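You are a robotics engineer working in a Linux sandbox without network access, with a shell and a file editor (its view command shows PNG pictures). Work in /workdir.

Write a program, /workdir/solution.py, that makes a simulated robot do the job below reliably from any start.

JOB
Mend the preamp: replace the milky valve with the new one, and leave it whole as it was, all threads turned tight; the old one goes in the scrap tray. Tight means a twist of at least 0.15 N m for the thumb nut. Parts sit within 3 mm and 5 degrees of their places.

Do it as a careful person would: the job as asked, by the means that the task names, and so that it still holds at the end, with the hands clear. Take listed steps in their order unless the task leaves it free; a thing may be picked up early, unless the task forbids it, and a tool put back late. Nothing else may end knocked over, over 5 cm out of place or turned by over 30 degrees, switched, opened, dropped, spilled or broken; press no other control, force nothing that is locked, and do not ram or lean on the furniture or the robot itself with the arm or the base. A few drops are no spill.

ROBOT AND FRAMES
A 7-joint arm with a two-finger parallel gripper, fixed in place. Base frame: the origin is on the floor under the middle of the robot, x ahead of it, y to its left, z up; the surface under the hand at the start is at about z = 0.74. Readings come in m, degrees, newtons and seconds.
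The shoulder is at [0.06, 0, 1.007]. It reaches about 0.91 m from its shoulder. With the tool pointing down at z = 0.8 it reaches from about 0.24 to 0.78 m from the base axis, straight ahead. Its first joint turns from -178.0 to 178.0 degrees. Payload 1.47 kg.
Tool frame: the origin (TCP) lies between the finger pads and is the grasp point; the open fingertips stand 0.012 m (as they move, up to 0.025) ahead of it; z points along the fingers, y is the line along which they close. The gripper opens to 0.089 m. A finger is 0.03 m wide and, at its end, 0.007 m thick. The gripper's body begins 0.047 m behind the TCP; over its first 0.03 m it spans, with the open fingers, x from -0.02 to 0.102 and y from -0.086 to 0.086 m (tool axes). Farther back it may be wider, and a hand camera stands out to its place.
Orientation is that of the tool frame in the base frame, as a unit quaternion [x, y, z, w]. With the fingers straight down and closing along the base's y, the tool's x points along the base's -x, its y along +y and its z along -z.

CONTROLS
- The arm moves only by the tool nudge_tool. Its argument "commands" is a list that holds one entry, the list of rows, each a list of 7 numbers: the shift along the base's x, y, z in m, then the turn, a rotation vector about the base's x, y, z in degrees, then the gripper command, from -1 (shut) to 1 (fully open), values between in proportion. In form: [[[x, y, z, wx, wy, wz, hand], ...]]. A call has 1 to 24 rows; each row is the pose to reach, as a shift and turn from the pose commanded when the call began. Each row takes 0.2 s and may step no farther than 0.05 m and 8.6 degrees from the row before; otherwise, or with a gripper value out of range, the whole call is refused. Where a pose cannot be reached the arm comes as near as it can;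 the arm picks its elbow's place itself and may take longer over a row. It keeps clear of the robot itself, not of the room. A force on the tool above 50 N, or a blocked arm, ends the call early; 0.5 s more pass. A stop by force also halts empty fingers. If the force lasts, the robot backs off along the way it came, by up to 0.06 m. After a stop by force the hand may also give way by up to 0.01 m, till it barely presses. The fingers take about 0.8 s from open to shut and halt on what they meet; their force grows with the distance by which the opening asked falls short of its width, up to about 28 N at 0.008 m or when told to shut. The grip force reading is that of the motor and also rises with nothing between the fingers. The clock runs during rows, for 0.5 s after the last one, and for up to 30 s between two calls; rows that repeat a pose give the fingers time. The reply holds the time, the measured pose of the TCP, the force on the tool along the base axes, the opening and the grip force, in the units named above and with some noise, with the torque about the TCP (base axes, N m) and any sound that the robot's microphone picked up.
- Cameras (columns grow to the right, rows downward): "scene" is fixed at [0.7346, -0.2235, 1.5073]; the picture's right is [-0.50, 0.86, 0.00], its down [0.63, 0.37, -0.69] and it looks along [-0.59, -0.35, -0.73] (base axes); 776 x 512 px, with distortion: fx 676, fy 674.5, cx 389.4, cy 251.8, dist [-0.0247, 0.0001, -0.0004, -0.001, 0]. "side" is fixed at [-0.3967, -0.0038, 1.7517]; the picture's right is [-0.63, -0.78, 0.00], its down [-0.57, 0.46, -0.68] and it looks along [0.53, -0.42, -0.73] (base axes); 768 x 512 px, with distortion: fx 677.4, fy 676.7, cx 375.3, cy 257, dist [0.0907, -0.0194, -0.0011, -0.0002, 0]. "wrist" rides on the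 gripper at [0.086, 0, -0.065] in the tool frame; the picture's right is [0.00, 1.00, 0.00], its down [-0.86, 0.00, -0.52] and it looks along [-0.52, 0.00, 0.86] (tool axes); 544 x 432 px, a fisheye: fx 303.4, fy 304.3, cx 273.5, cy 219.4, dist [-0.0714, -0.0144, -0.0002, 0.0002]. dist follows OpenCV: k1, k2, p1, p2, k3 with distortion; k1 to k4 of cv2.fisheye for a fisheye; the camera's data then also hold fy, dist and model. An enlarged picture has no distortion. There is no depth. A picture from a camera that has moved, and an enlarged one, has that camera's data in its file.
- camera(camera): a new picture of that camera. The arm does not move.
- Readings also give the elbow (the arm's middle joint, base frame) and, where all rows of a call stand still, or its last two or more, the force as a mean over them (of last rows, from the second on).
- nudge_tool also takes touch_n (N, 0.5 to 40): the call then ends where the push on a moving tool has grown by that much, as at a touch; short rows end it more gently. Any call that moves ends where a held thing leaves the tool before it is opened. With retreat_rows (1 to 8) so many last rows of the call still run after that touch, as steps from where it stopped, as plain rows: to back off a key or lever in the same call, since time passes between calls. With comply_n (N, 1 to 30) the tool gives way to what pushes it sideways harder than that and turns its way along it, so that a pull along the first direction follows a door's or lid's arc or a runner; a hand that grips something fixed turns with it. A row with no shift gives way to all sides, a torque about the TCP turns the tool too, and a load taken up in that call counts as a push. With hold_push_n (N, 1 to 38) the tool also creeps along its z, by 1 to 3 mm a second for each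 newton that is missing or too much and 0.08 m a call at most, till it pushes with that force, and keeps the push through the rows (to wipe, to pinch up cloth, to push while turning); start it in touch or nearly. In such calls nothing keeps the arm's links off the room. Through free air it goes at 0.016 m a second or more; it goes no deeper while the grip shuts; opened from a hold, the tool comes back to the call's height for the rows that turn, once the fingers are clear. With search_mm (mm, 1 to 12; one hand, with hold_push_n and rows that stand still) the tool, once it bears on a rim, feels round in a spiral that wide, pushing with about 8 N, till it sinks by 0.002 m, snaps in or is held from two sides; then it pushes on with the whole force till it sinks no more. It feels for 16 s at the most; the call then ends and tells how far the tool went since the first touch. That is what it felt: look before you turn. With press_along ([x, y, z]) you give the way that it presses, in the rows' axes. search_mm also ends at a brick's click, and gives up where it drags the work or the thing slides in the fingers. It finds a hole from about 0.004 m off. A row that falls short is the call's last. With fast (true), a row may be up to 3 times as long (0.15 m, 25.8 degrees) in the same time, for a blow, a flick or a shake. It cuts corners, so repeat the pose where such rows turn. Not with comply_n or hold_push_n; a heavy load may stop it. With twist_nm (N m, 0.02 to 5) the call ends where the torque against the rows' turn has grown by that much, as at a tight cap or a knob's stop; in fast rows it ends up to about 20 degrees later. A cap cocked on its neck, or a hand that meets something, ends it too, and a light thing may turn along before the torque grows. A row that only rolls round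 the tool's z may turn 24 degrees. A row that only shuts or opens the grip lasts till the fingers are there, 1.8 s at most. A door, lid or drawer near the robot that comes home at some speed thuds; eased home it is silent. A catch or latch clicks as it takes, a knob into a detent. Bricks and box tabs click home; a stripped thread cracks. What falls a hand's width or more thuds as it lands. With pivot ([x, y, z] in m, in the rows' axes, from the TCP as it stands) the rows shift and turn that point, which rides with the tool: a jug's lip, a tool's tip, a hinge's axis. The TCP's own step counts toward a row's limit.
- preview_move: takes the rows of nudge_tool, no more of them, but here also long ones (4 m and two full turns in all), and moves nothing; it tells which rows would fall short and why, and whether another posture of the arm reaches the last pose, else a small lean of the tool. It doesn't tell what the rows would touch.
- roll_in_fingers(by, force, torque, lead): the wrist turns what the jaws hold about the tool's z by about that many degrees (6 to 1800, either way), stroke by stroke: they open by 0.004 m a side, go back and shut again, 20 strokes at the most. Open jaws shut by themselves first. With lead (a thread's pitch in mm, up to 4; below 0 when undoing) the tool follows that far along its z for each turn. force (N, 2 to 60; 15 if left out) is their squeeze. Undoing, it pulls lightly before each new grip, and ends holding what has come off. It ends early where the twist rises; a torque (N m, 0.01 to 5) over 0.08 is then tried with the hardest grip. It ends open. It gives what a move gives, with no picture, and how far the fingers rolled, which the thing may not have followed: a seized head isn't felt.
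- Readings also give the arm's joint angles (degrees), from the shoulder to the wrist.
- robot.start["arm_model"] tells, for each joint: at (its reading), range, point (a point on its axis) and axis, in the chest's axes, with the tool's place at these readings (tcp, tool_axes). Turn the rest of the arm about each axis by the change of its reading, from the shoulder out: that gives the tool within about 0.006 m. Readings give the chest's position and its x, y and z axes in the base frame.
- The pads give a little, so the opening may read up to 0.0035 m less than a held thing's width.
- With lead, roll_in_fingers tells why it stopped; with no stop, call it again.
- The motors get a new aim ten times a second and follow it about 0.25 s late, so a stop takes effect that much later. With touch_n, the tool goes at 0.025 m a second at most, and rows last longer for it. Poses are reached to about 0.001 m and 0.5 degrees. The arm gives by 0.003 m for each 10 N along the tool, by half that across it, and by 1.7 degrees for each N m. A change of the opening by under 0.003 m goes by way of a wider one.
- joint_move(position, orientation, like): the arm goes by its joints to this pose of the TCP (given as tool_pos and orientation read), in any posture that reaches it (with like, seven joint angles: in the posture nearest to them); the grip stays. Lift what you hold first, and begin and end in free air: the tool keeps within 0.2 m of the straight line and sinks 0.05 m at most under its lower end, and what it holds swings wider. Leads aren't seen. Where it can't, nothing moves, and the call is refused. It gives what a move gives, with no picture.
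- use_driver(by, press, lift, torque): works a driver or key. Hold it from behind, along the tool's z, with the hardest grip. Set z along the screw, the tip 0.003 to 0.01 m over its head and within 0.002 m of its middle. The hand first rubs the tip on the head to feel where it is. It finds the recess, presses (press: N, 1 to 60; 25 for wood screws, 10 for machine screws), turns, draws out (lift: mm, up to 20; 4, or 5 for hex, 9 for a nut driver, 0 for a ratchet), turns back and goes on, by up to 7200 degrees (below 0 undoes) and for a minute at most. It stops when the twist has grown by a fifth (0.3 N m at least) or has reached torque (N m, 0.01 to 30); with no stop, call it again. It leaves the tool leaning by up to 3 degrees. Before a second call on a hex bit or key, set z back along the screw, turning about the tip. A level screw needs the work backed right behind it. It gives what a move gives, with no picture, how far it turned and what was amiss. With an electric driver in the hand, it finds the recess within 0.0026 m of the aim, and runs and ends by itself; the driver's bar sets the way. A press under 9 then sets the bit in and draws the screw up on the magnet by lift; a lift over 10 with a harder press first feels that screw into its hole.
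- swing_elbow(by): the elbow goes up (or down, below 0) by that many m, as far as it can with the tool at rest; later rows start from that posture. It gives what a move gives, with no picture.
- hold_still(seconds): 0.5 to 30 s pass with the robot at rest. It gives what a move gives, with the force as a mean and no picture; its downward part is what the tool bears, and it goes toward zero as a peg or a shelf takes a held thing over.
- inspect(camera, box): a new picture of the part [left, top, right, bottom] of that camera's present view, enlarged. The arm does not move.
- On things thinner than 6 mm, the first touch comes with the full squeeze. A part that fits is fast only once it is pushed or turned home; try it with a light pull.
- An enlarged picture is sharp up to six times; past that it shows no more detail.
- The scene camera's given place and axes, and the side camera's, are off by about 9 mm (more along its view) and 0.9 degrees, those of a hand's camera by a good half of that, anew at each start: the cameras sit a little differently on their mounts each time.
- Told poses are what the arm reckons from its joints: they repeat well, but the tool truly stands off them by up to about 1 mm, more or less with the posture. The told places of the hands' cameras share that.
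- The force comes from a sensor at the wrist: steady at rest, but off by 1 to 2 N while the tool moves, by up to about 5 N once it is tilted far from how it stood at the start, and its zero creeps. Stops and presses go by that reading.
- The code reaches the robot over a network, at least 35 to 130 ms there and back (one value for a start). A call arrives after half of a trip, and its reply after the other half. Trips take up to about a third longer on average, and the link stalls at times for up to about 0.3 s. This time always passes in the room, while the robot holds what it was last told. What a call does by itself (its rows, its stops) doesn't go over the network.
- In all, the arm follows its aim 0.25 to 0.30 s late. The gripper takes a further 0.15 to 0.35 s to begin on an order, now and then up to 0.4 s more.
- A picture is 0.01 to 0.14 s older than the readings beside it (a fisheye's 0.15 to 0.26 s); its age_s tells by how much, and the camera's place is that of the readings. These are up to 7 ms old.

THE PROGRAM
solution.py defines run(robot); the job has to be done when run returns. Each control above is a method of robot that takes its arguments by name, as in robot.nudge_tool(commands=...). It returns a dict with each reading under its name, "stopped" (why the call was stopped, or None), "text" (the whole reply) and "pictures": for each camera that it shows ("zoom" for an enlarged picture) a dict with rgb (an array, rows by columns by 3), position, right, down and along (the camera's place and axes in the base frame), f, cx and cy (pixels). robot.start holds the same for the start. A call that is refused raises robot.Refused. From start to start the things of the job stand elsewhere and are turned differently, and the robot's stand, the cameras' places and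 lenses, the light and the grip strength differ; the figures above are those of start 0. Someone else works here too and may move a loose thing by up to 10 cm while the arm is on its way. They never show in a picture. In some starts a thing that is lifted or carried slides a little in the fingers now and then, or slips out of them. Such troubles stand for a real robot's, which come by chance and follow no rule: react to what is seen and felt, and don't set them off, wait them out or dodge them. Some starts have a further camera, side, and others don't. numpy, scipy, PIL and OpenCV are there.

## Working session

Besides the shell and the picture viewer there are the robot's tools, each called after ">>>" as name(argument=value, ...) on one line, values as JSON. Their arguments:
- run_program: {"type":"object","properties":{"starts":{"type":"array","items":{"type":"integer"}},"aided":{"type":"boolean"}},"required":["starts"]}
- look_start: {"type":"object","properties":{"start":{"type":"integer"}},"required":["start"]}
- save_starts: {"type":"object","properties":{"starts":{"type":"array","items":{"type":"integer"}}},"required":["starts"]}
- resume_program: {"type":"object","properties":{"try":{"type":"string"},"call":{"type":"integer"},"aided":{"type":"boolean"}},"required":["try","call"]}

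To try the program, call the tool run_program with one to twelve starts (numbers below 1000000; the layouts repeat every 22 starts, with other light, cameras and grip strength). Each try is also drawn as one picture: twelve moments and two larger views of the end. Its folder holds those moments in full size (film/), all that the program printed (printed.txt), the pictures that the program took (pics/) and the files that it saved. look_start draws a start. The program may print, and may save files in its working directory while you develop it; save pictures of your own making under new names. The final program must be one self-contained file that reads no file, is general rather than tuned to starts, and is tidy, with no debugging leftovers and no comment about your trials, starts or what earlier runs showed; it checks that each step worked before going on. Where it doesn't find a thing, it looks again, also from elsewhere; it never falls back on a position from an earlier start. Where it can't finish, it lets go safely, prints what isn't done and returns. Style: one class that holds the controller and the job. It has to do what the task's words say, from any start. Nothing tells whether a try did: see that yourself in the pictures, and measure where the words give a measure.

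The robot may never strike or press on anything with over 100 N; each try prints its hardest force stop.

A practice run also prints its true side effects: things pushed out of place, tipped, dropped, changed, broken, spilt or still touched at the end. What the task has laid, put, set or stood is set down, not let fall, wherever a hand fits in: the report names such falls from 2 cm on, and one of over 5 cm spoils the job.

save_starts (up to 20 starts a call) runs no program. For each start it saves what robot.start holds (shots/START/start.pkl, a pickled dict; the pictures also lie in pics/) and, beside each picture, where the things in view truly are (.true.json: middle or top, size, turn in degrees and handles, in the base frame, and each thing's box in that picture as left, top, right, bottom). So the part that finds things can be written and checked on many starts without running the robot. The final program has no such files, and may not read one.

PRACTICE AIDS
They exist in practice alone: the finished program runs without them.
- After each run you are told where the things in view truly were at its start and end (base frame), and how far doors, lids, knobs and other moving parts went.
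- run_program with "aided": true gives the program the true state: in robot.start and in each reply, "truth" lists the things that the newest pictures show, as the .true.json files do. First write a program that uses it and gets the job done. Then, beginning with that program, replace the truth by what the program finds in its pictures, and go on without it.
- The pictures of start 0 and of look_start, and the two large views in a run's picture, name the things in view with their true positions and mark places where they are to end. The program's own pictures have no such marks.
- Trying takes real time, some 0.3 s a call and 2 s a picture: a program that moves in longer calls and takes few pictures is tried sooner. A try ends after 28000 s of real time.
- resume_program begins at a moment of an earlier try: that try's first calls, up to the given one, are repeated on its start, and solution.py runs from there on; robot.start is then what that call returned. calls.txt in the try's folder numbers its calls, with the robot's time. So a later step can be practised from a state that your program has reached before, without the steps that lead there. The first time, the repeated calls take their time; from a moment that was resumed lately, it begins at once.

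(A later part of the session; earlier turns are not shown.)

```bash
cd /workdir && cat src/a2_map.py && cat src/z_dev.py
```

```text
def cylinder_points(radius, low, high, spacing, centre=(0, 0)):
    """Points on an upright cylinder and its two ends."""
    points = box_points((-radius, -radius, low), (radius, radius, high), spacing)
    points[:, :2] *= (np.abs(points[:, :2]).max(1) / (np.hypot(*points[:, :2].T) + 1e-9))[:, None]
    return points + [*centre, 0]


def part_points(name, spacing):
    """Points on a part, in its own frame."""
    if name in NUTS:
        return cylinder_points(NUT_RADIUS, -NUT_HEIGHT, 0, spacing)
    if name == 'guard':
        return box_points((*np.negative(GUARD_HALF), -GUARD_HEIGHT), (*GUARD_HALF, 0), spacing)
    if name == 'tray':
        points = box_points((*np.negative(TRAY_HALF), 0), (*TRAY_HALF, TRAY_HEIGHT), spacing)
        return points[(np.abs(points[:, :2]) > np.subtract(TRAY_HALF, 0.004)).any(1)]
    if name == 'preamp':
        return np.vstack([box_points((-0.094, -0.035, BENCH), (0.094, 0.083, CHASSIS_TOP), spacing),
                          box_points((0.054, -0.053, BENCH), (0.074, -0.035, BENCH + 0.034), spacing),
                          box_points((-0.074, 0.043, CHASSIS_TOP), (-0.016, 0.075, BENCH + 0.092), spacing),
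                          cylinder_points(0.0125, CHASSIS_TOP, BENCH + 0.086, spacing, (0.05, 0.0625)),
                          *[cylinder_points(radius, CHASSIS_TOP, top, spacing, (side * x, 0)) for side in (-1, 1)
                            for radius, top, x in ((0.004, STUD_TOP, STUD_X), (0.018, SOCKET_TOP, SOCKET_X))]])
    return np.vstack([cylinder_points(0.01, 0, BASE_SPAN[0], spacing),
                      cylinder_points(BASE_RADIUS, BASE_SPAN[0], VALVE_LENGTH - 0.008, spacing),
                      cylinder_points(0.009, VALVE_LENGTH - 0.008, VALVE_LENGTH, spacing)])


def moved(pose, points):
    return np.asarray(points) @ pose[1].T + pose[0]


def scan(views, frame):
    """What the views agree on at each cell and level of the map that lies in a frame."""
    layers = []
    for z in LEVELS:
        points = plane(frame[0], bearing(frame[1][:, 0]), MAP_LOW, MAP_HIGH, CELL, z)
        pixels = [project(view, points) for view in views]
        values = {material: np.stack([sample(view[material], place) for view, place in zip(views, pixels)])
                  for material in ('wood', 'dark', 'white', 'brass', 'red', 'teal')}
        layer = {material: agreed(value, 0.25) for material, value in values.items()}
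        layer['views'] = np.isfinite(values['wood']).sum(0)
        layer['solid'] = (values['wood'] > 0.7).sum(0) <= layer['views'] // 6
        layer['clear'] = (values['wood'] + values['red'] + values['teal'] > 0.7).sum(0) > layer['views'] // 6
        layer['wood'] = agreed(values['wood'], 0.5)
        layers.append(layer)
    return {key: np.array([layer[key] for layer in layers]) for key in layers[0]}


def relief(volume, known):
    """The height of what stands on each cell, leaving out the known cells and what lies before the bench.

    A thing counts as far up as it is unbroken; round a thin dark neck, a wider head counts too.
    """
    solid = volume['solid'] & ~known
    solid &= (np.cumsum(~volume['solid'][0], 0) > 0) | volume['solid'][0].all(0)
    standing = np.cumprod(ndimage.binary_dilation(solid, np.ones((1, 3, 3)), mask=np.roll(solid, 1, 0)), 0) > 0
    feet = ndimage.label(standing[1])[0]
    areas = np.bincount(feet.ravel())[feet] * CELL ** 2
    dark = solid & (volume['dark'] > 0.6) & (volume['views'] >= 2)
    necks = dark[6:9].all(0) & (areas < 0.006) & (feet > 0)
    heads = dark & ndimage.binary_dilation(necks, ndimage.iterate_structure(np.ones((3, 3)), 11))
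    return np.where(standing | heads, LEVELS[:, None, None] + 0.004, BENCH).max(0)


def template(name, lying=False):
    """How a part shows in a scan: groups of (material, points inside it), and points just outside."""
    def ring(radius, *heights):
        return np.array([turn('z', angle) @ [radius, 0, z] for z in heights for angle in range(0, 360, 60)])

    if name in NUTS:
        return [('brass', ring(0.007, -0.004, -0.01))], np.vstack([ring(0.022, -0.008), ring(0.005, 0.024)])
    if name in ('guard', 'tray'):
        material, half, z = ('dark', GUARD_HALF, -0.004) if name == 'guard' else ('red', TRAY_HALF, 0.014)
        inner, outer = (rectangle(z * UP, np.add(half, gap), DARK, (6, 4))[:, :3] for gap in (-0.007, 0.009))
        return [(material, inner)], outer
    glass = 'dark' if name == 'new valve' else 'white'
    groups = [(glass, ring(0.003, 0.056 if glass == 'dark' else 0.066)), (glass, ring(0.005, 0.074))]
    if lying or glass == 'dark':
        groups.insert(0, ('dark', ring(0.007, 0.022)))
    return groups, np.vstack([ring(0.026, 0.022, 0.05, 0.074), ring(0.004, -0.012, 0.102)])


def resting_poses(name):
    """The ways in which a part can rest on a level surface at height zero."""
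    turns = [turn('z', yaw) for yaw in range(0, 360, 10)]
    if name in NUTS:
        return [(NUT_HEIGHT * UP, np.eye(3))]
    if name in ('guard', 'tray'):
        return [((name == 'guard') * GUARD_HEIGHT * UP, rotation) for rotation in turns[:18]]
    return [(0 * UP, np.eye(3))] + [(BASE_RADIUS * UP, rotation @ turn('y', LYING)) for rotation in turns]


def candidates(volume, name, support, count):
    """The best matches of a part that rests at some height: (score, pose in the map's frame)."""
    def mean(material, points):
        points = points[points[:, 2] > support]
        levels = np.abs(points[:, 2:] - LEVELS).argmin(1)
        shifts = -np.round(points[:, 1::-1] / CELL).astype(int)
        return np.mean([np.roll(volume[material][level], shift, (0, 1)) for level, shift in zip(levels, shifts)], 0)

    def match(pose):
        groups, outside = template(name, lean(pose[1]) > 45)
        inside = np.prod([mean(material, moved(pose, points)) for material, points in groups], 0) ** (1 / len(groups))
        outside = moved(pose, outside)
        return inside * (1 - mean(groups[-1][0], outside)) ** 2 * (0.3 + 0.7 * mean('clear', outside))

    poses = [raised(pose, support) for pose in resting_poses(name)]
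    scores = np.array([match(pose) for pose in poses])
    found = []
    for row, column in peaks(scores.max(0), count, 0.02 / CELL):
        position, rotation = poses[scores[:, row, column].argmax()]
        position = position + [*(MAP_LOW + CELL * np.array([column, row])), 0]
        found.append((scores[:, row, column].max(), (position, rotation)))
    return found


def cells(frame, points):
    """The rows and columns of the map in a frame at which base-frame points lie."""
    local = np.clip(moved(invert(frame), points)[..., :2], MAP_LOW, MAP_HIGH)
    index = np.round((local - MAP_LOW) / CELL).astype(int)
    return index[..., 1], index[..., 0]


def match_preamp(views, centre, reach):
    """The best match of the preamp near a point, by its teal chassis, dark middle and brass nuts."""
    cell = 0.006

    def layer(material, z):
        return agreed(seen(views, material, plane(centre, 0, [-reach] * 2, [reach] * 2, cell, z)), 0.5)

    teal, dark, brass = layer('teal', CHASSIS_TOP), layer('dark', GUARD_TOP), layer('brass', GUARD_TOP + NUT_HEIGHT)
    best = 0.0, None
    for yaw in range(0, 360, 6):
        nuts = [average(brass, patch(cell, yaw, (0.016, 0.016), (side * STUD_X, 0), 0.016)) for side in (-1, 1)]
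        score = ((np.minimum(*nuts) + 0.02) * (average(teal, patch(cell, yaw, (0.095, 0.06), (0, 0.024))) + 0.02)
                 * (average(dark, patch(cell, yaw, (0.05, 0.022))) + 0.02))
        row, column = peaks(score, 1, 1)[0]
        if score[row, column] > best[0]:
            position = np.array([*(centre[:2] + cell * np.array([column, row]) - reach), 0])
            best = score[row, column], (position, turn('z', yaw))
    return best


def part_outline(name, eye, details):
    """A part's outline in its own frame; without details, only edges that have no close neighbours."""
    if 'nut' in name:
        return nut_outline(eye, details, -DARK if name == 'glaring nut' else BRASS)
    if name == 'guard':
        return guard_outline(details)
    if name == 'tray':
        return tray_outline(eye)
    if name == 'socket':
        return socket_outline(eye, details)
    return valve_outline(eye, {'new valve': DARK, 'old valve': MILKY, 'held valve': None}[name])


def fit_part(views, name, pose, frame, spread, reaches):
    """Fits a part that may have shifted along and turned about the axes of a frame: its pose and quality."""
    inner, fits = compose(invert(frame), pose), []
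    for shape in [name] + ['glaring nut'] * (name in NUTS):
        fitted = frame
        for details, stage in ((False, reaches[:-2]), (True, reaches[-2:])):
            fitted, quality, _ = fit_outline(
                views, lambda eye: placed(part_outline(shape, moved(invert(inner), eye), details), *inner),
                fitted, spread, stage)
        fits.append((compose(fitted, inner), quality))
        if quality > 0.8:
            break
    return max(fits, key=lambda fit: fit[1])


def round_valve(view, image, pose, radius, span, angles):
    """An image's values round a valve, at some angles from its x: the median over a span of heights."""
    points = [[turn('z', angle) @ [radius, 0, z] for angle in angles] for z in np.linspace(*span, 8)]
    return np.median(sample(image, project(view, moved(pose, points))), 0)


def with_stripe(views, pose):
    """A valve's pose turned so that its x points to the white stripe; None if that isn't in sight."""
    angles, ridges = np.arange(360), []
    for view in views:
        light = round_valve(view, view['light'], pose, STRIPE_RADIUS, STRIPE_SPAN, angles)
        ridge = (np.mean([np.roll(light, step) for step in range(-5, 6)], 0)
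                 - np.maximum(np.roll(light, 14), np.roll(light, -14)))
        facing = bearing(moved(invert(pose), view['position']))
        ridges.append(np.nan_to_num(ridge) * (np.abs(wrap(angles - facing)) < 66))
    ridge = np.max(ridges, 0)
    return turned(pose, ridge.argmax()) if ridge.max() > 0.25 else None


def stripe_angle(view, pose):
    """The angle from a valve's x to its stripe, seen aslant, by the stripe's nearer edge; None if not seen."""
    facing = bearing(moved(invert(pose), view['position']))
    angles = facing - np.sign(facing) * np.arange(20, 80, 0.25)
    light = np.nan_to_num(round_valve(view, view['balanced'].mean(2), pose, 0.0167, STRIPE_SPAN, angles))
    floor, peak = np.median(light[:40]), light[:200].max()
    if peak < 1.5 * floor + 5:
        return None
    return angles[np.argmax(light > (floor + peak) / 2)] - np.sign(facing) * 6.8


def stripe_error(view, seat):
    """The angle from the socket's red mark to the stripe of the valve in it, seen head-on; None if not seen."""
    angles, offsets = np.arange(-40, 40.1, 0.5), []
    for weights, radius, span in ((DARK, STRIPE_RADIUS, STRIPE_SPAN), ((1, -1, 0), 0.0183, (0.003, 0.011))):
        profile = round_valve(view, view['balanced'] @ np.float32(weights), seat, radius, span, angles)
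        profile = np.nan_to_num(profile - np.nanmedian(profile))
        if profile.max() < 8:
            return None
        offsets.append(radius * np.average(angles, weights=np.clip(profile / profile.max() - 0.4, 0, 0.3)))
    return (offsets[0] - offsets[1]) / STRIPE_RADIUS


def lying_grasp(pose, along, half, pitch):
    """A grasp over a lying valve, so far along it; the hand leans toward the dome unless half is 180."""
    rotation = tool_down(bearing(pose[1][:, 2]) + half, pitch)
    corner = rotation @ [-0.015 * np.sign(pitch), 0, FINGERTIP]
    return moved(pose, along * UP) - 0.012 * UP - corner, rotation


def grasps(name, pose):
    """The tool poses in which a resting part can be gripped."""
    position, rotation = pose
    headings = range(0, 360, 4)
    if name in NUTS:
        return [(position + NUT_GRIP * UP, tool_down(heading)) for heading in headings]
    if name == 'guard':
        return [(position + 0.004 * UP, tool_down(bearing(rotation[:, 0]) + half)) for half in (0, 180)]
    if lean(rotation) < 45:
        return [(moved(pose, VALVE_GRIP * UP), tool_down(bearing(rotation[:, 0]) + heading, pitch))
                for heading in headings for pitch in (0, -10, 10, -20, 20, -30, 30)]
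    return [lying_grasp(pose, along, half, pitch) for along in (0.052, 0.044, 0.06, 0.036, 0.028)
            for half in (0, 180) for pitch in range(-20, 61, 10)]


def can_stand(in_hand):
    """Whether a valve that is held in this pose can be stood up with the hand clear of the bench."""
    return lean(FINGERS_DOWN @ in_hand[1]) < 55 and moved(invert(in_hand), hand_points(0.05))[:, 2].min() > 0.01


def suits_standing(grasp, pose):
    """The merit of a grasp of a lying valve: best by its glass, and leaning so that it can be stood up."""
    in_hand = compose(invert(grasp), pose)
    merit = 1 - abs(lean(FINGERS_DOWN @ in_hand[1]) - 40) / 60 if can_stand(in_hand) else -tilt_of(grasp) / 60
    return merit - abs(moved(invert(in_hand), PAD * UP)[2] - 0.05) / 0.04


def on_tray_floor(tray, rotation):
    """A valve of that rotation in the tray's frame, placed so that it lies in the middle once it has swung flat."""
    depth = (part_points('old valve', 0.004) @ rotation.T)[:, 2].min()
    return compose(tray, ((TRAY_FLOOR - depth) * UP - unit(rotation[:, 2] * [1, 1, 0]) * VALVE_LENGTH / 2, rotation))


def resting_pose(name, rotation, point):
    """The pose in which a part of that rotation rests with its middle on a point."""
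    if 'valve' not in name:
        return point + (NUT_HEIGHT if name in NUTS else GUARD_HEIGHT) * UP, rotation
    if lean(rotation) < 45:
        return point, rotation
    return point + BASE_RADIUS * UP - rotation[:, 2] * [1, 1, 0] * VALVE_LENGTH / 2, rotation


def width_of(name):
    """A part's width between the fingers."""
    return 2 * (NUT_RADIUS if name in NUTS else GUARD_HALF[1] if name == 'guard' else VALVE_RADIUS)


# ---------------------------------------------------------------- development only
import pickle, time, traceback, functools
np.set_printoptions(suppress=True, linewidth=250, precision=4)
LOG = open('log.txt', 'w', buffering=1)
TRUE_NAME = {'old valve': 'milky valve', 'good valve': 'valve', 'guard': 'valve guard', 'tray': 'scrap tray', 'left nut': 'thumb nut', 'right nut': 'thumb nut'}
CENTRE = {'guard': -0.0245, 'left nut': -0.008, 'right nut': -0.008, 'tray': 0.014}
DEV = None
def log(*a): print(f"{DEV.readings.get('clock', 0):6.1f}", '  ' * DEV.depth, *a, file=LOG)
def mm(v): return '(' + ','.join(f'{x * 1e3:.1f}' for x in v) + ')'

class Spy:
    def __init__(s, robot): s.r = robot; s.start = robot.start; s.Refused = robot.Refused; s.truth = robot.start.get('truth', []); s.n = 0
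    def __getattr__(s, name):
        def call(**kw):
            o = getattr(s.r, name)(**kw); s.n += 1
            if 'truth' in o: s.truth = o['truth']
            extra = [l for l in o['text'].split('\n') if l and not l.startswith(('clock', 'tool_pos', 'orient', 'ft_f', 'mean f', 'moment', 'opening', 'grip_f', 'joint', 'elbow', 'chest'))]
            if name not in ('camera', 'inspect') and (extra or o['stopped']): log('!', s.n, {k: v for k, v in kw.items() if k.endswith(('_n', '_nm', '_mm'))}, 'z', o['tool_pos'][2], 'F', o['ft_force'], ' | '.join(extra)[:260])
            return o
        return call

class Dev(Mender):
    depth = 0; shots = 0
    def err(s, name, pose):
        if pose is None: return 'None'
        c = moved(pose, CENTRE.get(name, 0.0425) * UP); loc = moved(invert(s.preamp), c)
        ts = [t for t in s.robot.truth if t['name'] == TRUE_NAME.get(name, name) and 'centre' in t]
        o = f'at {mm(loc)} lean {lean(pose[1]):.1f}'
        if ts:
            t = min(ts, key=lambda t: np.linalg.norm(c - t['centre']))
            o += f" err {mm(c - t['centre'])} tilt {t['tilt']} yaw {wrap(bearing(pose[1][:, 0]) + 90 * ('valve' in name) - t['yaw']):.0f}"
        return o
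    def look(s, *a, **k):
        v = Mender.look(s, *a, **k); s.shots += 1; v['n'] = s.shots
        if SAVE: pickle.dump(({k: x for k, x in v.items() if k in ('rgb', 'position', 'axes', 'f', 'fy', 'cx', 'cy', 'dist', 'model', 'bench')} | {'hidden': np.isnan(v['wood'])}, {k: x for k, x in s.readings.items() if k != 'pictures'}, s.robot.truth, s.preamp), open(f'v{s.shots:03d}.pkl', 'wb'))
        return v
    def make_chart(s, views):
        Mender.make_chart(s, views)
        for n, p in s.loose.items(): log('chart', n, s.err(n, p))
        log('preamp', s.err('guard', s.seat('guard')), 'mount', mm(s.mount[0]))
        im = cv2.applyColorMap(np.clip((s.chart[1] - BENCH) / 0.29 * 255, 0, 255).astype(np.uint8), cv2.COLORMAP_TURBO); im[(s.chart[1] == BENCH) & ~s.chart[2]] = 128
        cv2.imwrite(f'map{s.shots:03d}.png', im[::-1])
    def fit_preamp(s, views, *a, **k):
        p, q = Mender.fit_preamp(s, views, *a, **k); log(f"fit_preamp v{views[-1]['n']} q{q:.2f} stray {s.strays(p) * 1e3:.1f}"); return p, q
    def locate(s, name, *a, **k):
        p = Mender.locate(s, name, *a, **k); log('located', name, s.err(name, p)); return p
    def check_hand(s):
        before = s.in_hand; v = Mender.check_hand(s)
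        log('in hand', s.held, 'change', mm(s.in_hand[0] - before[0]), s.err(s.held, compose(s.pose, s.in_hand))); return v
    def lower(s, target, force):
        g = Mender.lower(s, target, force); log(f'lower gap {g * 1e3:.1f} push {s.push:.1f}'); return g
    def choose_grasp(s, name, pose, *a):
        g = Mender.choose_grasp(s, name, pose, *a)
        log(f'grasp {name} h {wrap(heading_of(g[1]) - bearing(s.preamp[1][:, 0])):.0f} lean {lean(g[1] @ FINGERS_DOWN):.0f} room {s.room_for_hand([g], name)[0] * 1e3:.0f} arm', np.round(arm_posture(*g), 2)); return g
    def choose_way_into(s, *a):
        p = Mender.choose_way_into(s, *a); g = s.swing(p)
        log(f'way lean {lean(p[0][1]):.0f} dome {wrap(bearing(p[0][1][:, 2]) - bearing(s.preamp[1][:, 0])):.0f} h {wrap(heading_of(g[0][1]) - bearing(s.preamp[1][:, 0])):.0f} tilt {tilt_of(g[0]):.0f} room', s.room_for_hand(g[::11], s.held, 'tray'), np.round(arm_posture(*g[0]), 2)); return p
    def let_go(s, *a):
        log('let go at', s.pose[0], 'F', s.readings['ft_force'], 'grip', s.readings['grip_force'], s.readings['opening']); Mender.let_go(s, *a)
    def free_place(s, *a):
        p = Mender.free_place(s, *a); g = s.tool_for(p)
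        log(f'place {s.held} {mm(moved(invert(s.preamp), p[0]))} h {wrap(heading_of(g[1]) - bearing(s.preamp[1][:, 0])):.0f} room {s.room_for_hand([g], s.held)[0] * 1e3:.0f} arm', np.round(arm_posture(*g), 2)); return p
    def twist(s, angle, *a, **k):
        r = Mender.twist(s, angle, *a, **k); s.moments.append(s.readings['moment'][2])
        if a: log(f"twist {angle:.0f} z {s.pose[0][2]:.4f} F {s.readings['ft_force']} push {s.push} M {s.readings['moment'][2]} j {s.readings['joint angles'][2]} {s.roll}")
        return r
    def draw_up(s, steps, limit):
        z = s.pose[0][2]; r = Mender.draw_up(s, steps, limit); log('draw_up', r, f'{(s.pose[0][2] - z) * 1e3:.1f}', s.pushes[-len(steps) - (not r):]); return r
    pushes = []
    def nudge(s, rows, **k):
        r = Mender.nudge(s, rows, **k); s.pushes.append(s.push); return r
    def tighten(s, name, h):
        s.moments = []; t = Mender.tighten(s, name, h); log(f'tighten {t:.3f} grip', s.readings['grip_force'], s.moments); return t
    moments = []
    def attempt(s, step, *a, **k):
        @functools.wraps(step)
        def go(*a):
            log('==', step.__name__, *a, 'call', s.robot.n)
            pickle.dump({k: v for k, v in s.__dict__.items() if k not in ('robot', 'fields')}, open(f'state{s.robot.n}.pkl', 'wb'))
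            try: step(*a)
            except Exception as e: log('SETBACK', repr(e), [f.name for f in traceback.extract_tb(e.__traceback__)][1:], 'call', s.robot.n, 'view', s.shots); raise
        if step == s.move: return Mender.attempt(s, step, *a, **k)
        return Mender.attempt(s, go, *a, **k) if s.readings['clock'] < LIMIT or step == s.stand_clear else False
_fit_part, _with_stripe = fit_part, with_stripe
def fit_part(views, name, pose, *a):
    p, q = _fit_part(views, name, pose, *a); log(f"fit {name} v{views[-1]['n']} q{q:.2f} moved {mm(p[0] - pose[0])}")
    if SAVE: pickle.dump((name, [v['n'] for v in views], pose, a, p, q), open(f"f{views[-1]['n']:03d}_{name.replace(' ', '')}.pkl", 'wb'))
    return p, q
def with_stripe(views, pose):
    p = _with_stripe(views, pose); log(f"stripe v{views[-1]['n']}", p and f'turn {wrap(bearing(p[1][:, 0]) - bearing(pose[1][:, 0])):.0f} ' + DEV.err('new valve', p)); return p

_stripe_angle, _stripe_error = stripe_angle, stripe_error
def stripe_angle(view, pose):
    a = _stripe_angle(view, pose); log(f"stripe_angle v{view['n']}", a is not None and f'{a:.1f} ' + DEV.err('new valve', turned(pose, a))); return a
def stripe_error(view, pose):
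    a = _stripe_error(view, pose); log(f"stripe_error v{view['n']}", a, DEV.err('new valve', pose)); return a
SAVE, LIMIT = True, 1400
MOST_SETBACKS = 4
def run(robot):
    global DEV
    t = time.time()
    if STATE:
        import base64, zlib
        DEV = Dev.__new__(Dev); DEV.__dict__.update(pickle.loads(zlib.decompress(base64.b64decode(STATE[1])))); DEV.robot = Spy(robot); DEV.fields = {}; DEV.__dict__.setdefault('sounds', []); DEV.robot.n = STATE[0]
    else: DEV = Dev(Spy(robot))
    try: DEV.run()
    except Exception as e: log(traceback.format_exc()); print('CRASH', repr(e), traceback.extract_tb(e.__traceback__)[-1].name)
    print('clock', DEV.readings['clock'], 'real', round(time.time() - t), 'looks', DEV.shots)
STATE = None
```

```bash
cd /workdir && sed -n 1,430p src/b_class.py
```

```text
class Mender:
    """Holds the robot, what is known of the bench, and the steps of the job."""

    def __init__(self, robot):
        self.robot = robot
        self.readings = robot.start
        self.opening = robot.start['opening']
        self.chance = np.random.default_rng(0)
        self.lens = robot.start['pictures']['wrist']
        self.lens_in_tool = compose(invert(self.pose), told_pose(self.lens))
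        self.mount = np.zeros(3), np.eye(3)     # the hand camera's true pose in its told one
        self.bench_colour = None
        self.preamp = None
        self.chart = None                       # the map's frame, heights and bare bench
        self.fields = {}
        self.seats = {'guard': (GUARD_TOP * UP, np.eye(3))}
        for side, nut, valve in zip((-1, 1), NUTS, ('good valve', 'old valve')):
            self.seats[nut] = np.array([side * STUD_X, 0, GUARD_TOP + NUT_HEIGHT]), np.eye(3)
            self.seats[valve] = np.array([side * SOCKET_X, 0, CHASSIS_TOP]), turn('z', -90)
        self.fitted = set(self.seats)
        self.loose = {'tray': None, 'new valve': None}
        self.done = set()                       # the parts that were checked in their last place
        self.mistakes = []                      # places where a part seemed to be but was not
        self.held = None
        self.in_hand = None
        self.sounds = []

    # Moving

    @property
    def pose(self):
        return np.array(self.readings['tool_pos']), Rotation.from_quat(self.readings['orientation']).as_matrix()

    @property
    def roll(self):
        return self.readings['joint angles'][6]

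    @property
    def push(self):
        """The upward force on the tool."""
        return self.readings.get('mean force', self.readings['ft_force'])[2]

    def nudge(self, rows, **feel):
        """Runs rows of (shift, turn), notices a part that is lost, and tells whether something stopped them."""
        hand = np.clip(2 * self.opening / FULL_OPENING - 1, -1, 1)
        commands = [[[float(value) for value in (*shift, *spin, hand)] for shift, spin in rows]]
        self.readings = self.robot.nudge_tool(commands=commands, **feel)
        self.sounds += [self.readings['heard']] if 'heard' in self.readings else []
        if self.held and self.readings['opening'] < width_of(self.held) - 0.008:
            name = self.release()
            raise RuntimeError(f'the {name} slipped out of the fingers')
        return bool(self.readings['stopped'])

    def shift(self, rise, count=1, rest=0, **feel):
        """Goes straight up or down from the pose that was last commanded."""
        rows = [(rise * UP * min(1, step / count), 0 * UP) for step in range(1, count + rest + 1)]
        return self.nudge(rows, **feel)

    def follow(self, poses, **feel):
        poses = poses + poses[-1:]
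        for first in range(0, len(poses), 20):
            position, rotation = self.pose
            rows = [(point - position, Rotation.from_matrix(turned @ rotation.T).as_rotvec(degrees=True))
                    for point, turned in poses[first:first + 20]]
            if self.nudge(rows, **feel):
                require(feel, 'the arm met something')
                return True
        require(feel or np.linalg.norm(self.pose[0] - poses[-1][0]) < 0.01, 'the arm fell short')
        return False

    def move(self, goal, pace=0.04, **feel):
        """Goes to a pose in a straight line, so far a row."""
        position, rotation = self.pose
        shift, spin = goal[0] - position, Rotation.from_matrix(goal[1] @ rotation.T).as_rotvec()
        count = int(max(np.linalg.norm(shift) / pace, np.degrees(np.linalg.norm(spin)) / 7.5)) + 1
        return self.follow([within_reach((position + share * shift, Rotation.from_rotvec(share * spin).as_matrix() @ rotation))
                            for share in np.arange(1, count + 1) / count], **feel)

    def arc_to(self, goal):
        """Poses on the floor along an arc about the shoulder, turning the way that the last joint allows."""
        ends = []
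        for (position, rotation), roll in ((self.pose, self.roll), (goal, roll_for(goal))):
            azimuth = bearing(position - SHOULDER)
            local = turn('z', -azimuth) @ rotation @ FINGERS_DOWN
            level = leaning(local, 0)
            heading = 180 - roll + wrap(bearing(level[:, 0]) - 180 + roll)
            tilt = Rotation.from_matrix(local @ level.T).as_rotvec(degrees=True)
            ends.append(np.array([azimuth, np.hypot(*(position - SHOULDER)[:2]), heading, *tilt]))
        change, most = ends[1] - ends[0], np.abs(ends).max(0)
        length = np.hypot(np.radians(change[0]) * most[1], change[1])
        turning = abs(change[0] + change[2]) + np.linalg.norm(change[3:]) + abs(change[0]) * np.linalg.norm(most[3:]) / 57
        return [(SHOULDER * [1, 1, 0] + radius * turn('z', azimuth)[:, 0],
                 turn('z', azimuth) @ Rotation.from_rotvec(tilt, degrees=True).as_matrix() @ tool_down(heading))
                for azimuth, radius, heading, *tilt in np.linspace(*ends, int(max(length / 0.04, turning / 7.5)) + 2)]

    def travel(self, goal):
        """Goes up as far as the way needs, across, and down to a pose."""
        if abs(self.readings['joint angles'][2]) > 55 and not self.held:
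            self.rise()
        way = self.arc_to(goal)
        points = hand_points(max(self.opening, self.readings['opening']))
        if self.held:
            points = np.vstack([points, moved(self.in_hand, part_points(self.held, 0.012))])
        floor = BENCH + (0.1 if np.linalg.norm(way[-1][0] - way[0][0]) > 0.04 else 0.02)
        lowest = min((points @ rotation.T)[:, 2].min() for _, rotation in way)
        level = max(self.pose[0][2], goal[0][2], floor - lowest)
        while True:
            path = [within_reach(raised(pose, level)) for pose in way]
            if level >= CRUISE or self.room(path, points).min() >= 0.02:
                break
            level += 0.01
        if level > self.pose[0][2] + 0.002:
            self.move(path[0])
        self.follow(path[1:])
        if np.linalg.norm(self.pose[0] - goal[0]) > 0.002:
            self.move(goal)

    def twist(self, angle, shift=0 * UP, **feel):
        """Rolls the hand about the vertical, with a slight shift on the way."""
        count = int(abs(angle) / 23.5) + 1
        return self.nudge([(share * shift, share * angle * UP) for share in np.arange(1, count + 1) / count], **feel)

    def draw_up(self, steps, limit):
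        """Pulls what is gripped up by some steps; where that takes more than a force, goes back and says so."""
        for count, step in enumerate(steps, 1):
            self.shift(step, 2, rest=2)
            if self.push < -limit:
                self.shift(-sum(steps[:count]), 2)
                return False
        return True

    def set_fingers(self, opening):
        self.opening = opening
        self.shift(0)

    def rise(self):
        """Goes up clear of everything and takes the arm's plain posture, elbow up."""
        position, rotation = self.pose
        self.attempt(self.move, (np.array([*position[:2], max(position[2], CRUISE)]), rotation))
        require(self.pose[0][2] > STUD_TOP + 0.06, 'the arm does not get clear of the bench')
        position, rotation = self.handy(np.array([*self.pose[0][:2], CRUISE]), heading_of(rotation))
        like = [bearing(position - SHOULDER), 0, 0, 100, 0, 90, roll_for((position, rotation))]
        self.readings = self.robot.joint_move(position=position.tolist(), like=[float(angle) for angle in like],
                                              orientation=Rotation.from_matrix(rotation).as_quat().tolist())

    @staticmethod
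    def handy(position, heading, pitch=0.0):
        """A pose near the one asked for that the arm reaches with ease."""
        outward = (position - SHOULDER) * [1, 1, 0]
        position = position + unit(outward) * max(0.0, 0.3 - np.linalg.norm(outward))
        roll = np.clip(wrap(180 + bearing(outward) - heading), -150, 150)
        return within_reach((position, tool_down(180 + bearing(outward) - roll, pitch)))

    # Seeing

    def look(self, point=None, size=0.0, at_hand=False):
        """A view from the hand; if asked, enlarged round a point. A held part screens it unless it is looked at."""
        palm = box_points((-0.02, -0.04, -0.048), (0.045, 0.04, -0.046), 0.02)
        screens = [moved(self.pose, box) for box in (palm, *finger_sections(self.readings['opening']))]
        if self.held and not at_hand:
            screens.append(moved(compose(self.pose, self.in_hand), 1.05 * part_points(self.held, 0.012)))
        if point is None:
            picture = self.robot.camera(camera='wrist')['pictures']['wrist']
        else:
            lens = dict(self.lens)
            lens['position'], lens['axes'] = compose(compose(self.pose, self.lens_in_tool), self.mount)
            half = min(lens['f'] * size / np.linalg.norm(point - lens['position']), 200)
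            middle = np.clip(project(lens, point), half, np.array(lens['rgb'].shape[1::-1]) - half)
            box = [int(value) for value in (*(middle - half), *(middle + half))]
            picture = self.robot.inspect(camera='wrist', box=box)['pictures']['zoom']
        return make_view(picture, self.mount, self.bench_colour, screens)

    def face(self, point, heading, height=0.135):
        """Brings the hand camera to look at a point along a heading, from as near as there is room."""
        for lift in np.arange(height, 0.4, 0.02):
            pose = self.handy(point + lift * UP + (0.047 - 0.6 * lift) * turn('z', heading)[:, 0], heading)
            if self.room([pose], hand_points(self.opening))[0] >= 0.02:
                break
        self.travel(pose)

    def find_preamp(self):
        """Finds the preamp roughly: in the first pictures, or else by looking round."""
        views = [make_view(picture, self.mount, None) for picture in self.robot.start['pictures'].values()]
        score, pose = max((match_preamp([view], self.pose[0], 0.6) for view in views), key=lambda match: match[0])
        here = bearing(self.pose[0] - SHOULDER)
        for azimuth in sorted(range(-160, 161, 40), key=lambda angle: abs(angle - here)):
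            if score > 0.13:
                break
            self.travel(self.handy(SHOULDER * [1, 1, 0] + turn('z', azimuth) @ [0.45, 0, CRUISE], azimuth + 30))
            score, pose = match_preamp([self.look()], self.pose[0], 0.6)
        require(score > 0.13, 'the preamp is not in sight')
        self.preamp = pose

    def preamp_outline(self, eye, details):
        """The preamp as it now is, in its own frame."""
        return np.vstack([chassis_outline(eye)] + [
            placed(part_outline(name, eye - self.seats[name][0], details), *self.seats[name])
            for name in ('guard', *NUTS) if name in self.fitted])

    def fit_preamp(self, views, reaches, calibrate=False):
        """The preamp's pose in some views and the quality of the fit; may correct the camera's mount too."""
        pose = self.preamp
        for details, stage in ((False, reaches[:-3]), (True, reaches[-3:])):
            pose, quality, change = fit_outline(views, lambda eye: self.preamp_outline(eye, details), pose,
                                                (0.01, 0.01, 0, 0, 0, 3), stage, calibrate)
            if calibrate:
                self.mount = compose(self.mount, (change[:3], Rotation.from_rotvec(change[3:]).as_matrix()))
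                for view in views:
                    view['position'], view['axes'] = compose(view['told'], self.mount)
        return pose, quality

    def strays(self, pose):
        """How far a pose of the preamp puts its studs from where they are thought to be."""
        studs = [[-STUD_X, 0, 0], [STUD_X, 0, 0]]
        return np.linalg.norm(moved(pose, studs) - moved(self.preamp, studs), axis=1).max()

    def confirm_preamp(self, view):
        pose, quality = self.fit_preamp([view], (0.006, 0.004, 0.003, 0.002, 0.0015))
        require(quality > 0.3 and self.strays(pose) < 0.003, 'the preamp is not where it was')

    def survey(self):
        """Looks the bench over, finds the preamp and the loose parts, and maps the rest."""
        views, first = [], self.chart is None
        for x, y, heading, pitch in SURVEY:
            heading += bearing(self.preamp[1][:, 0])
            eye = moved(self.preamp, [x, y, 1.1]) + self.chance.uniform(-0.02, 0.02, 3) * [1, 1, 0]
            self.travel(self.handy(eye + 0.086 * turn('z', heading)[:, 0], heading, pitch))
            views.append(self.look())
        self.bench_colour = np.median([view['bench'] for view in views], 0)
        pose, quality = self.fit_preamp(views, (0.004, 0.003, 0.002, 0.0015))
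        if first or quality < 0.4 or self.strays(pose) > 0.002:
            self.study_preamp(views, first)
        self.make_chart(views)

    def study_preamp(self, views, calibrate):
        """Finds the preamp's exact pose, and the camera's mount with it, from afar and then from close by."""
        self.preamp = match_preamp(views, self.preamp[0], 0.3)[1]
        self.preamp, quality = self.fit_preamp(views, (0.016, 0.01, 0.006, 0.004, 0.003, 0.002, 0.0015), calibrate)
        require(quality > 0.4, 'the preamp cannot be made out')
        close = []
        for x, heading in ((STUD_X, 180), (STUD_X, 270), (-STUD_X, 270), (-STUD_X, 0)):
            self.travel(self.handy(moved(self.preamp, [x, 0, STUD_TOP + 0.07]), bearing(self.preamp[1][:, 0]) + heading))
            close.append(self.look())
        self.preamp, quality = self.fit_preamp(views + 2 * close, (0.003, 0.002, 0.0015, 0.001), calibrate)
        require(quality > 0.4, 'the preamp cannot be made out')

    def make_chart(self, views):
        volume = scan(views, self.preamp)
        for name in NUTS:
            if name in self.fitted - self.done and not self.is_seated(name, views):
                self.note_loose(name, self.seat(name))
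        for name, last in list(self.loose.items()):
            by_seat = last and name in self.seats and np.linalg.norm((last[0] - self.seat(name)[0])[:2]) < 0.02
            if by_seat and self.is_seated(name, views):
                self.note_fitted(name)
            else:
                self.loose[name] = self.pick_out(volume, name)
        known = np.zeros(volume['solid'].shape[1:], bool)
        for name, pose in self.parts().items():
            known[cells(self.preamp, moved(pose, part_points(name, 0.003)))] = True
        known = ndimage.binary_erosion(ndimage.binary_dilation(ndimage.binary_fill_holes(known), iterations=6), iterations=3)
        heights = relief(volume, known)
        self.chart = self.preamp, heights, (heights == BENCH) & (volume['wood'][0] > 0.6) & ~known
        self.fields = {}

    def is_seated(self, name, views):
        """Whether a part shows in its seat."""
        return all(agreed(seen(views, material, moved(self.seat(name), points)[None]), 0.4).mean() > 0.5
                   for material, points in template(name)[0][-2:])

    def pick_out(self, volume, name):
        """The likeliest place of a loose part in a scan, or None."""
        last, found = self.loose[name], []
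        doubts = [place for other, place in self.mistakes if other == name]
        doubts += [self.loose[other][0] for other in NUTS * 3 if name in NUTS and other != name and self.loose.get(other)]
        for score, pose in candidates(volume, name, BENCH, 12):
            x, y = moved(pose, ('valve' in name) * VALVE_LENGTH / 2 * UP)[:2]
            pose = compose(self.preamp, pose)
            if score > 0.3 and (abs(x) > 0.1 or abs(y - 0.024) > 0.065):
                distance = np.hypot(x, y) / 2 if last is None else np.linalg.norm((pose[0] - last[0])[:2])
                doubt = 0.3 * sum(np.linalg.norm(pose[0] - place) < 0.015 for place in doubts)
                found.append((score - distance - doubt, pose))
        if not found:
            return None
        pose = max(found, key=lambda entry: entry[0])[1]
        if name == 'guard' and last is not None and pose[1][:, 0] @ last[1][:, 0] < 0:
            return turned(pose, 180)
        return pose

    def locate(self, name, views, reach=0.012):
        """Finds the exact pose of a loose part near where it is thought to rest."""
        pose = self.loose[name]
        middle = moved(pose, ('valve' in name) * 0.047 * UP), np.eye(3)
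        lying = bool(lean(pose[1]) > 45)
        spread = reach / 2, reach / 2, 0.0005, 0, 0, 8 * (lying or name in ('guard', 'tray'))
        guesses = [pose] + lying * [compose((middle[0], turn('z', 180)), compose(invert(middle), pose))]
        found, quality = max((fit_part(views, name, guess, middle, spread, (reach, reach / 2, 0.003, 0.002, 0.0012))
                              for guess in guesses), key=lambda fit: fit[1])
        if quality < 0.4:
            self.mistakes.append((name, pose[0]))
        require(quality >= 0.4, f'the {name} is not where it was thought to be')
        self.loose[name] = found
        return found

    def check_hand(self):
        """Measures how the held part sits in the fingers; returns the view."""
        name, pose = self.held, compose(self.pose, self.in_hand)
        if name == 'guard':
            view, spread = self.look(at_hand=True), (0.005, 0.0003, 0.003, 0.3, 4, 0.5)
        elif name in NUTS:
            view, spread = self.look(pose[0], 0.025, True), (0.002, 0.0002, 0.0007, 0, 1, 0)
        else:
            view, spread = self.look(moved(pose, 0.025 * UP), 0.04, True), (0.002, 0.001, 0.002, 0.3, 3, 0)
        reaches = (0.012,) * (name == 'guard') + (0.006, 0.003, 0.0015, 0.0008)
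        found, quality = fit_part([view], 'held valve' if 'valve' in name else name, pose, self.pose, spread, reaches)
        if quality > 0.35:
            self.in_hand = compose(invert(self.pose), found)
        return view

    # Planning

    def seat(self, name):
        return compose(self.preamp, self.seats[name])

    def parts(self):
        """The poses of all parts that are known and not in the hand."""
        parts = {'preamp': self.preamp, **{name: self.seat(name) for name in sorted(self.fitted)}, **self.loose}
        return {name: pose for name, pose in parts.items() if pose is not None}

    def obstacles(self, without=None):
        """The distances to the nearest thing on the bench, and over the bench to the end of its bare part."""
        parts = {name: pose for name, pose in self.parts().items() if name != without}
        key = tuple((name, *np.round(pose[0] / CELL)) for name, pose in parts.items())
        if key not in self.fields:
            frame, heights, bare = self.chart
            heights = heights.copy()
            for name, pose in parts.items():
                points = moved(pose, part_points(name, 0.0025))
                np.maximum.at(heights, cells(frame, points), points[:, 2])
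            levels = BENCH + CELL * np.arange(1, 90)
            self.fields = {key: (ndimage.distance_transform_edt(levels[:, None, None] > heights + CELL / 2) * CELL,
                                 ndimage.distance_transform_edt(np.pad(bare & (heights == BENCH), 1))[1:-1, 1:-1] * CELL)}
        return self.fields[key]

    def room(self, poses, points, without=None):
        """For each pose, how far the points that ride with it stay from the things on the bench."""
        if self.chart is None:
            return np.ones(len(poses))
        field = self.obstacles(without)[0]
        cloud = np.array([moved(pose, points) for pose in poses])
        levels = np.clip(np.round((cloud[..., 2] - BENCH) / CELL).astype(int) - 1, 0, len(field) - 1)
        return field[(levels, *cells(self.chart[0], cloud))].min(1)

    def room_for_hand(self, poses, name, without=None):
        """The room round the hand at each pose, with its fingers off a part; -1 where it cannot get down there."""
        points = hand_points(width_of(name) + 0.02)
        positions, rotations = map(np.array, zip(*poses))
        feasible = (reachable(positions, rotations) & reachable(positions + HOVER * UP, rotations)
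                    & (positions[:, 2] + (rotations[:, 2] @ points.T).min(1) > BENCH + 0.001))
        return np.where(feasible, self.room(poses, points, without or name), -1)

    def choose_grasp(self, name, pose, merit=lambda grasp: -tilt_of(grasp) / 60):
        """The grasp with the best merit and room, out of those that have room enough."""
        options = grasps(name, pose)
        room = self.room_for_hand(options, name)
        scores = [merit(grasp) + min(space, 0.025) / 0.025 - abs(roll_for(grasp) - self.roll) / 1500
                  + self.chance.uniform(0, 0.02) if space >= 0.004 else -99 for grasp, space in zip(options, room)]
        require(max(scores) > -99, f'there is no room to grip the {name}')
        return options[int(np.argmax(scores))]

    def free_place(self, rotation):
        """A pose for the held part, in any yaw, on bare bench: near by, but well away from other things."""
        name, frame, spare = self.held, self.chart[0], self.obstacles()[1]
        points = plane(frame[0], bearing(frame[1][:, 0]), (-0.3, -0.3), (0.3, 0.16), 0.02, BENCH).reshape(-1, 3)
        points = points[spare[cells(frame, points)] > 0.025]
        require(len(points), 'there is no bare place on the bench')
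        lowest = moved(self.tool_for(resting_pose(name, rotation, 0 * UP)), hand_points(width_of(name) + 0.02))[:, 2].min()
        options = [resting_pose(name, turn('z', yaw) @ rotation, point + max(0, 0.002 - lowest) * UP)
                   for yaw in range(0, 360, 15) for point in points]
        shape, wanted = part_points(name, 0.02), 0.1 if 'valve' in name else 0.05
        cloud = np.array([moved(pose, shape) for pose in options])
        space, middle = spare[cells(frame, cloud)].min(1), cloud.mean(1)
        tools = [self.tool_for(pose) for pose in options]
        stacked = tuple(map(np.array, zip(*tools)))
        rolls = roll_for(stacked)
        scores = (2 * np.minimum(space, wanted) / wanted - 99 * ((space < 0.012) | ~reachable(*stacked))
                  - np.linalg.norm((middle - self.pose[0])[:, :2], axis=1) + self.chance.uniform(0, 0.03, len(options))
                  - 3 * ramp(np.abs(np.linalg.norm((middle - SHOULDER)[:, :2], axis=1) - 0.46), 0.1, 0.25)
                  - np.abs(rolls - self.roll) / 1000 - ramp(np.abs(rolls), 130, 200))
        if self.loose.get('new valve'):
            scores -= ramp(np.linalg.norm(cloud - self.loose['new valve'][0], axis=2).min(1), 0.16, 0.05)
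        best = np.argsort(-scores)[:1200]
        room = self.room_for_hand([tools[index] for index in best], name)
        if name == 'new valve' and lean(rotation) > 45:
            again = [lying_grasp(options[index], 0.052, 0, 50) for index in best]
            room = np.minimum(room, self.room_for_hand(again, name))
        scores = scores[best] + np.minimum(room, 0.04) / 0.04 - 99 * (room < 0.004)
        require(scores.max() > -50, f'there is no room to put the {name} down')
        return options[best[scores.argmax()]]

    def tool_for(self, pose):
        """The tool pose that puts the held part in a pose."""
        return compose(pose, invert(self.in_hand))

    def swing(self, poses):
        """The tool poses, all turned alike, in which the held valve pivots through some poses over the tray's floor."""
        position, rotation = self.tool_for(poses[0])
        pivot = moved(invert(self.in_hand), PAD * UP)
        least = BENCH + TRAY_FLOOR + 0.003 - (hand_points(2 * VALVE_RADIUS) @ rotation[2]).min()
        way = [position + moved(pose, pivot) - moved(poses[0], pivot) for pose in poses]
        return [(np.array([x, y, max(z, least)]), rotation) for x, y, z in way]

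    def choose_way_into(self, tray):
        """The poses of the held valve from leaning on the tray's floor to lying along it, with room for the hand."""
        standing = leaning(FINGERS_DOWN @ self.in_hand[1], 0)
        options = [[on_tray_floor(tray, turn('z', yaw) @ turn('y', side * angle) @ standing)
                    for angle in np.linspace(first, LYING, 12)]
                   for yaw in (90, 270) for side in (-1, 1) for first in (15, 25, 35, 50, LYING)]
        scores = []
        for poses in options:
            tools = self.swing(poses)
            room = self.room_for_hand(tools[::11], self.held, 'tray').min()
            scores.append(min(room, 0.02) / 0.02 - 99 * (room < 0.004) - abs(roll_for(tools[0]) - self.roll) / 1500
                          - max(tilt_of(tools[0]), 30) / 20 + min(lean(poses[0][1]), 35) / 15)
        require(max(scores) > -50, 'there is no room for the hand at the tray')
        return options[int(np.argmax(scores))]

    # Handling
```

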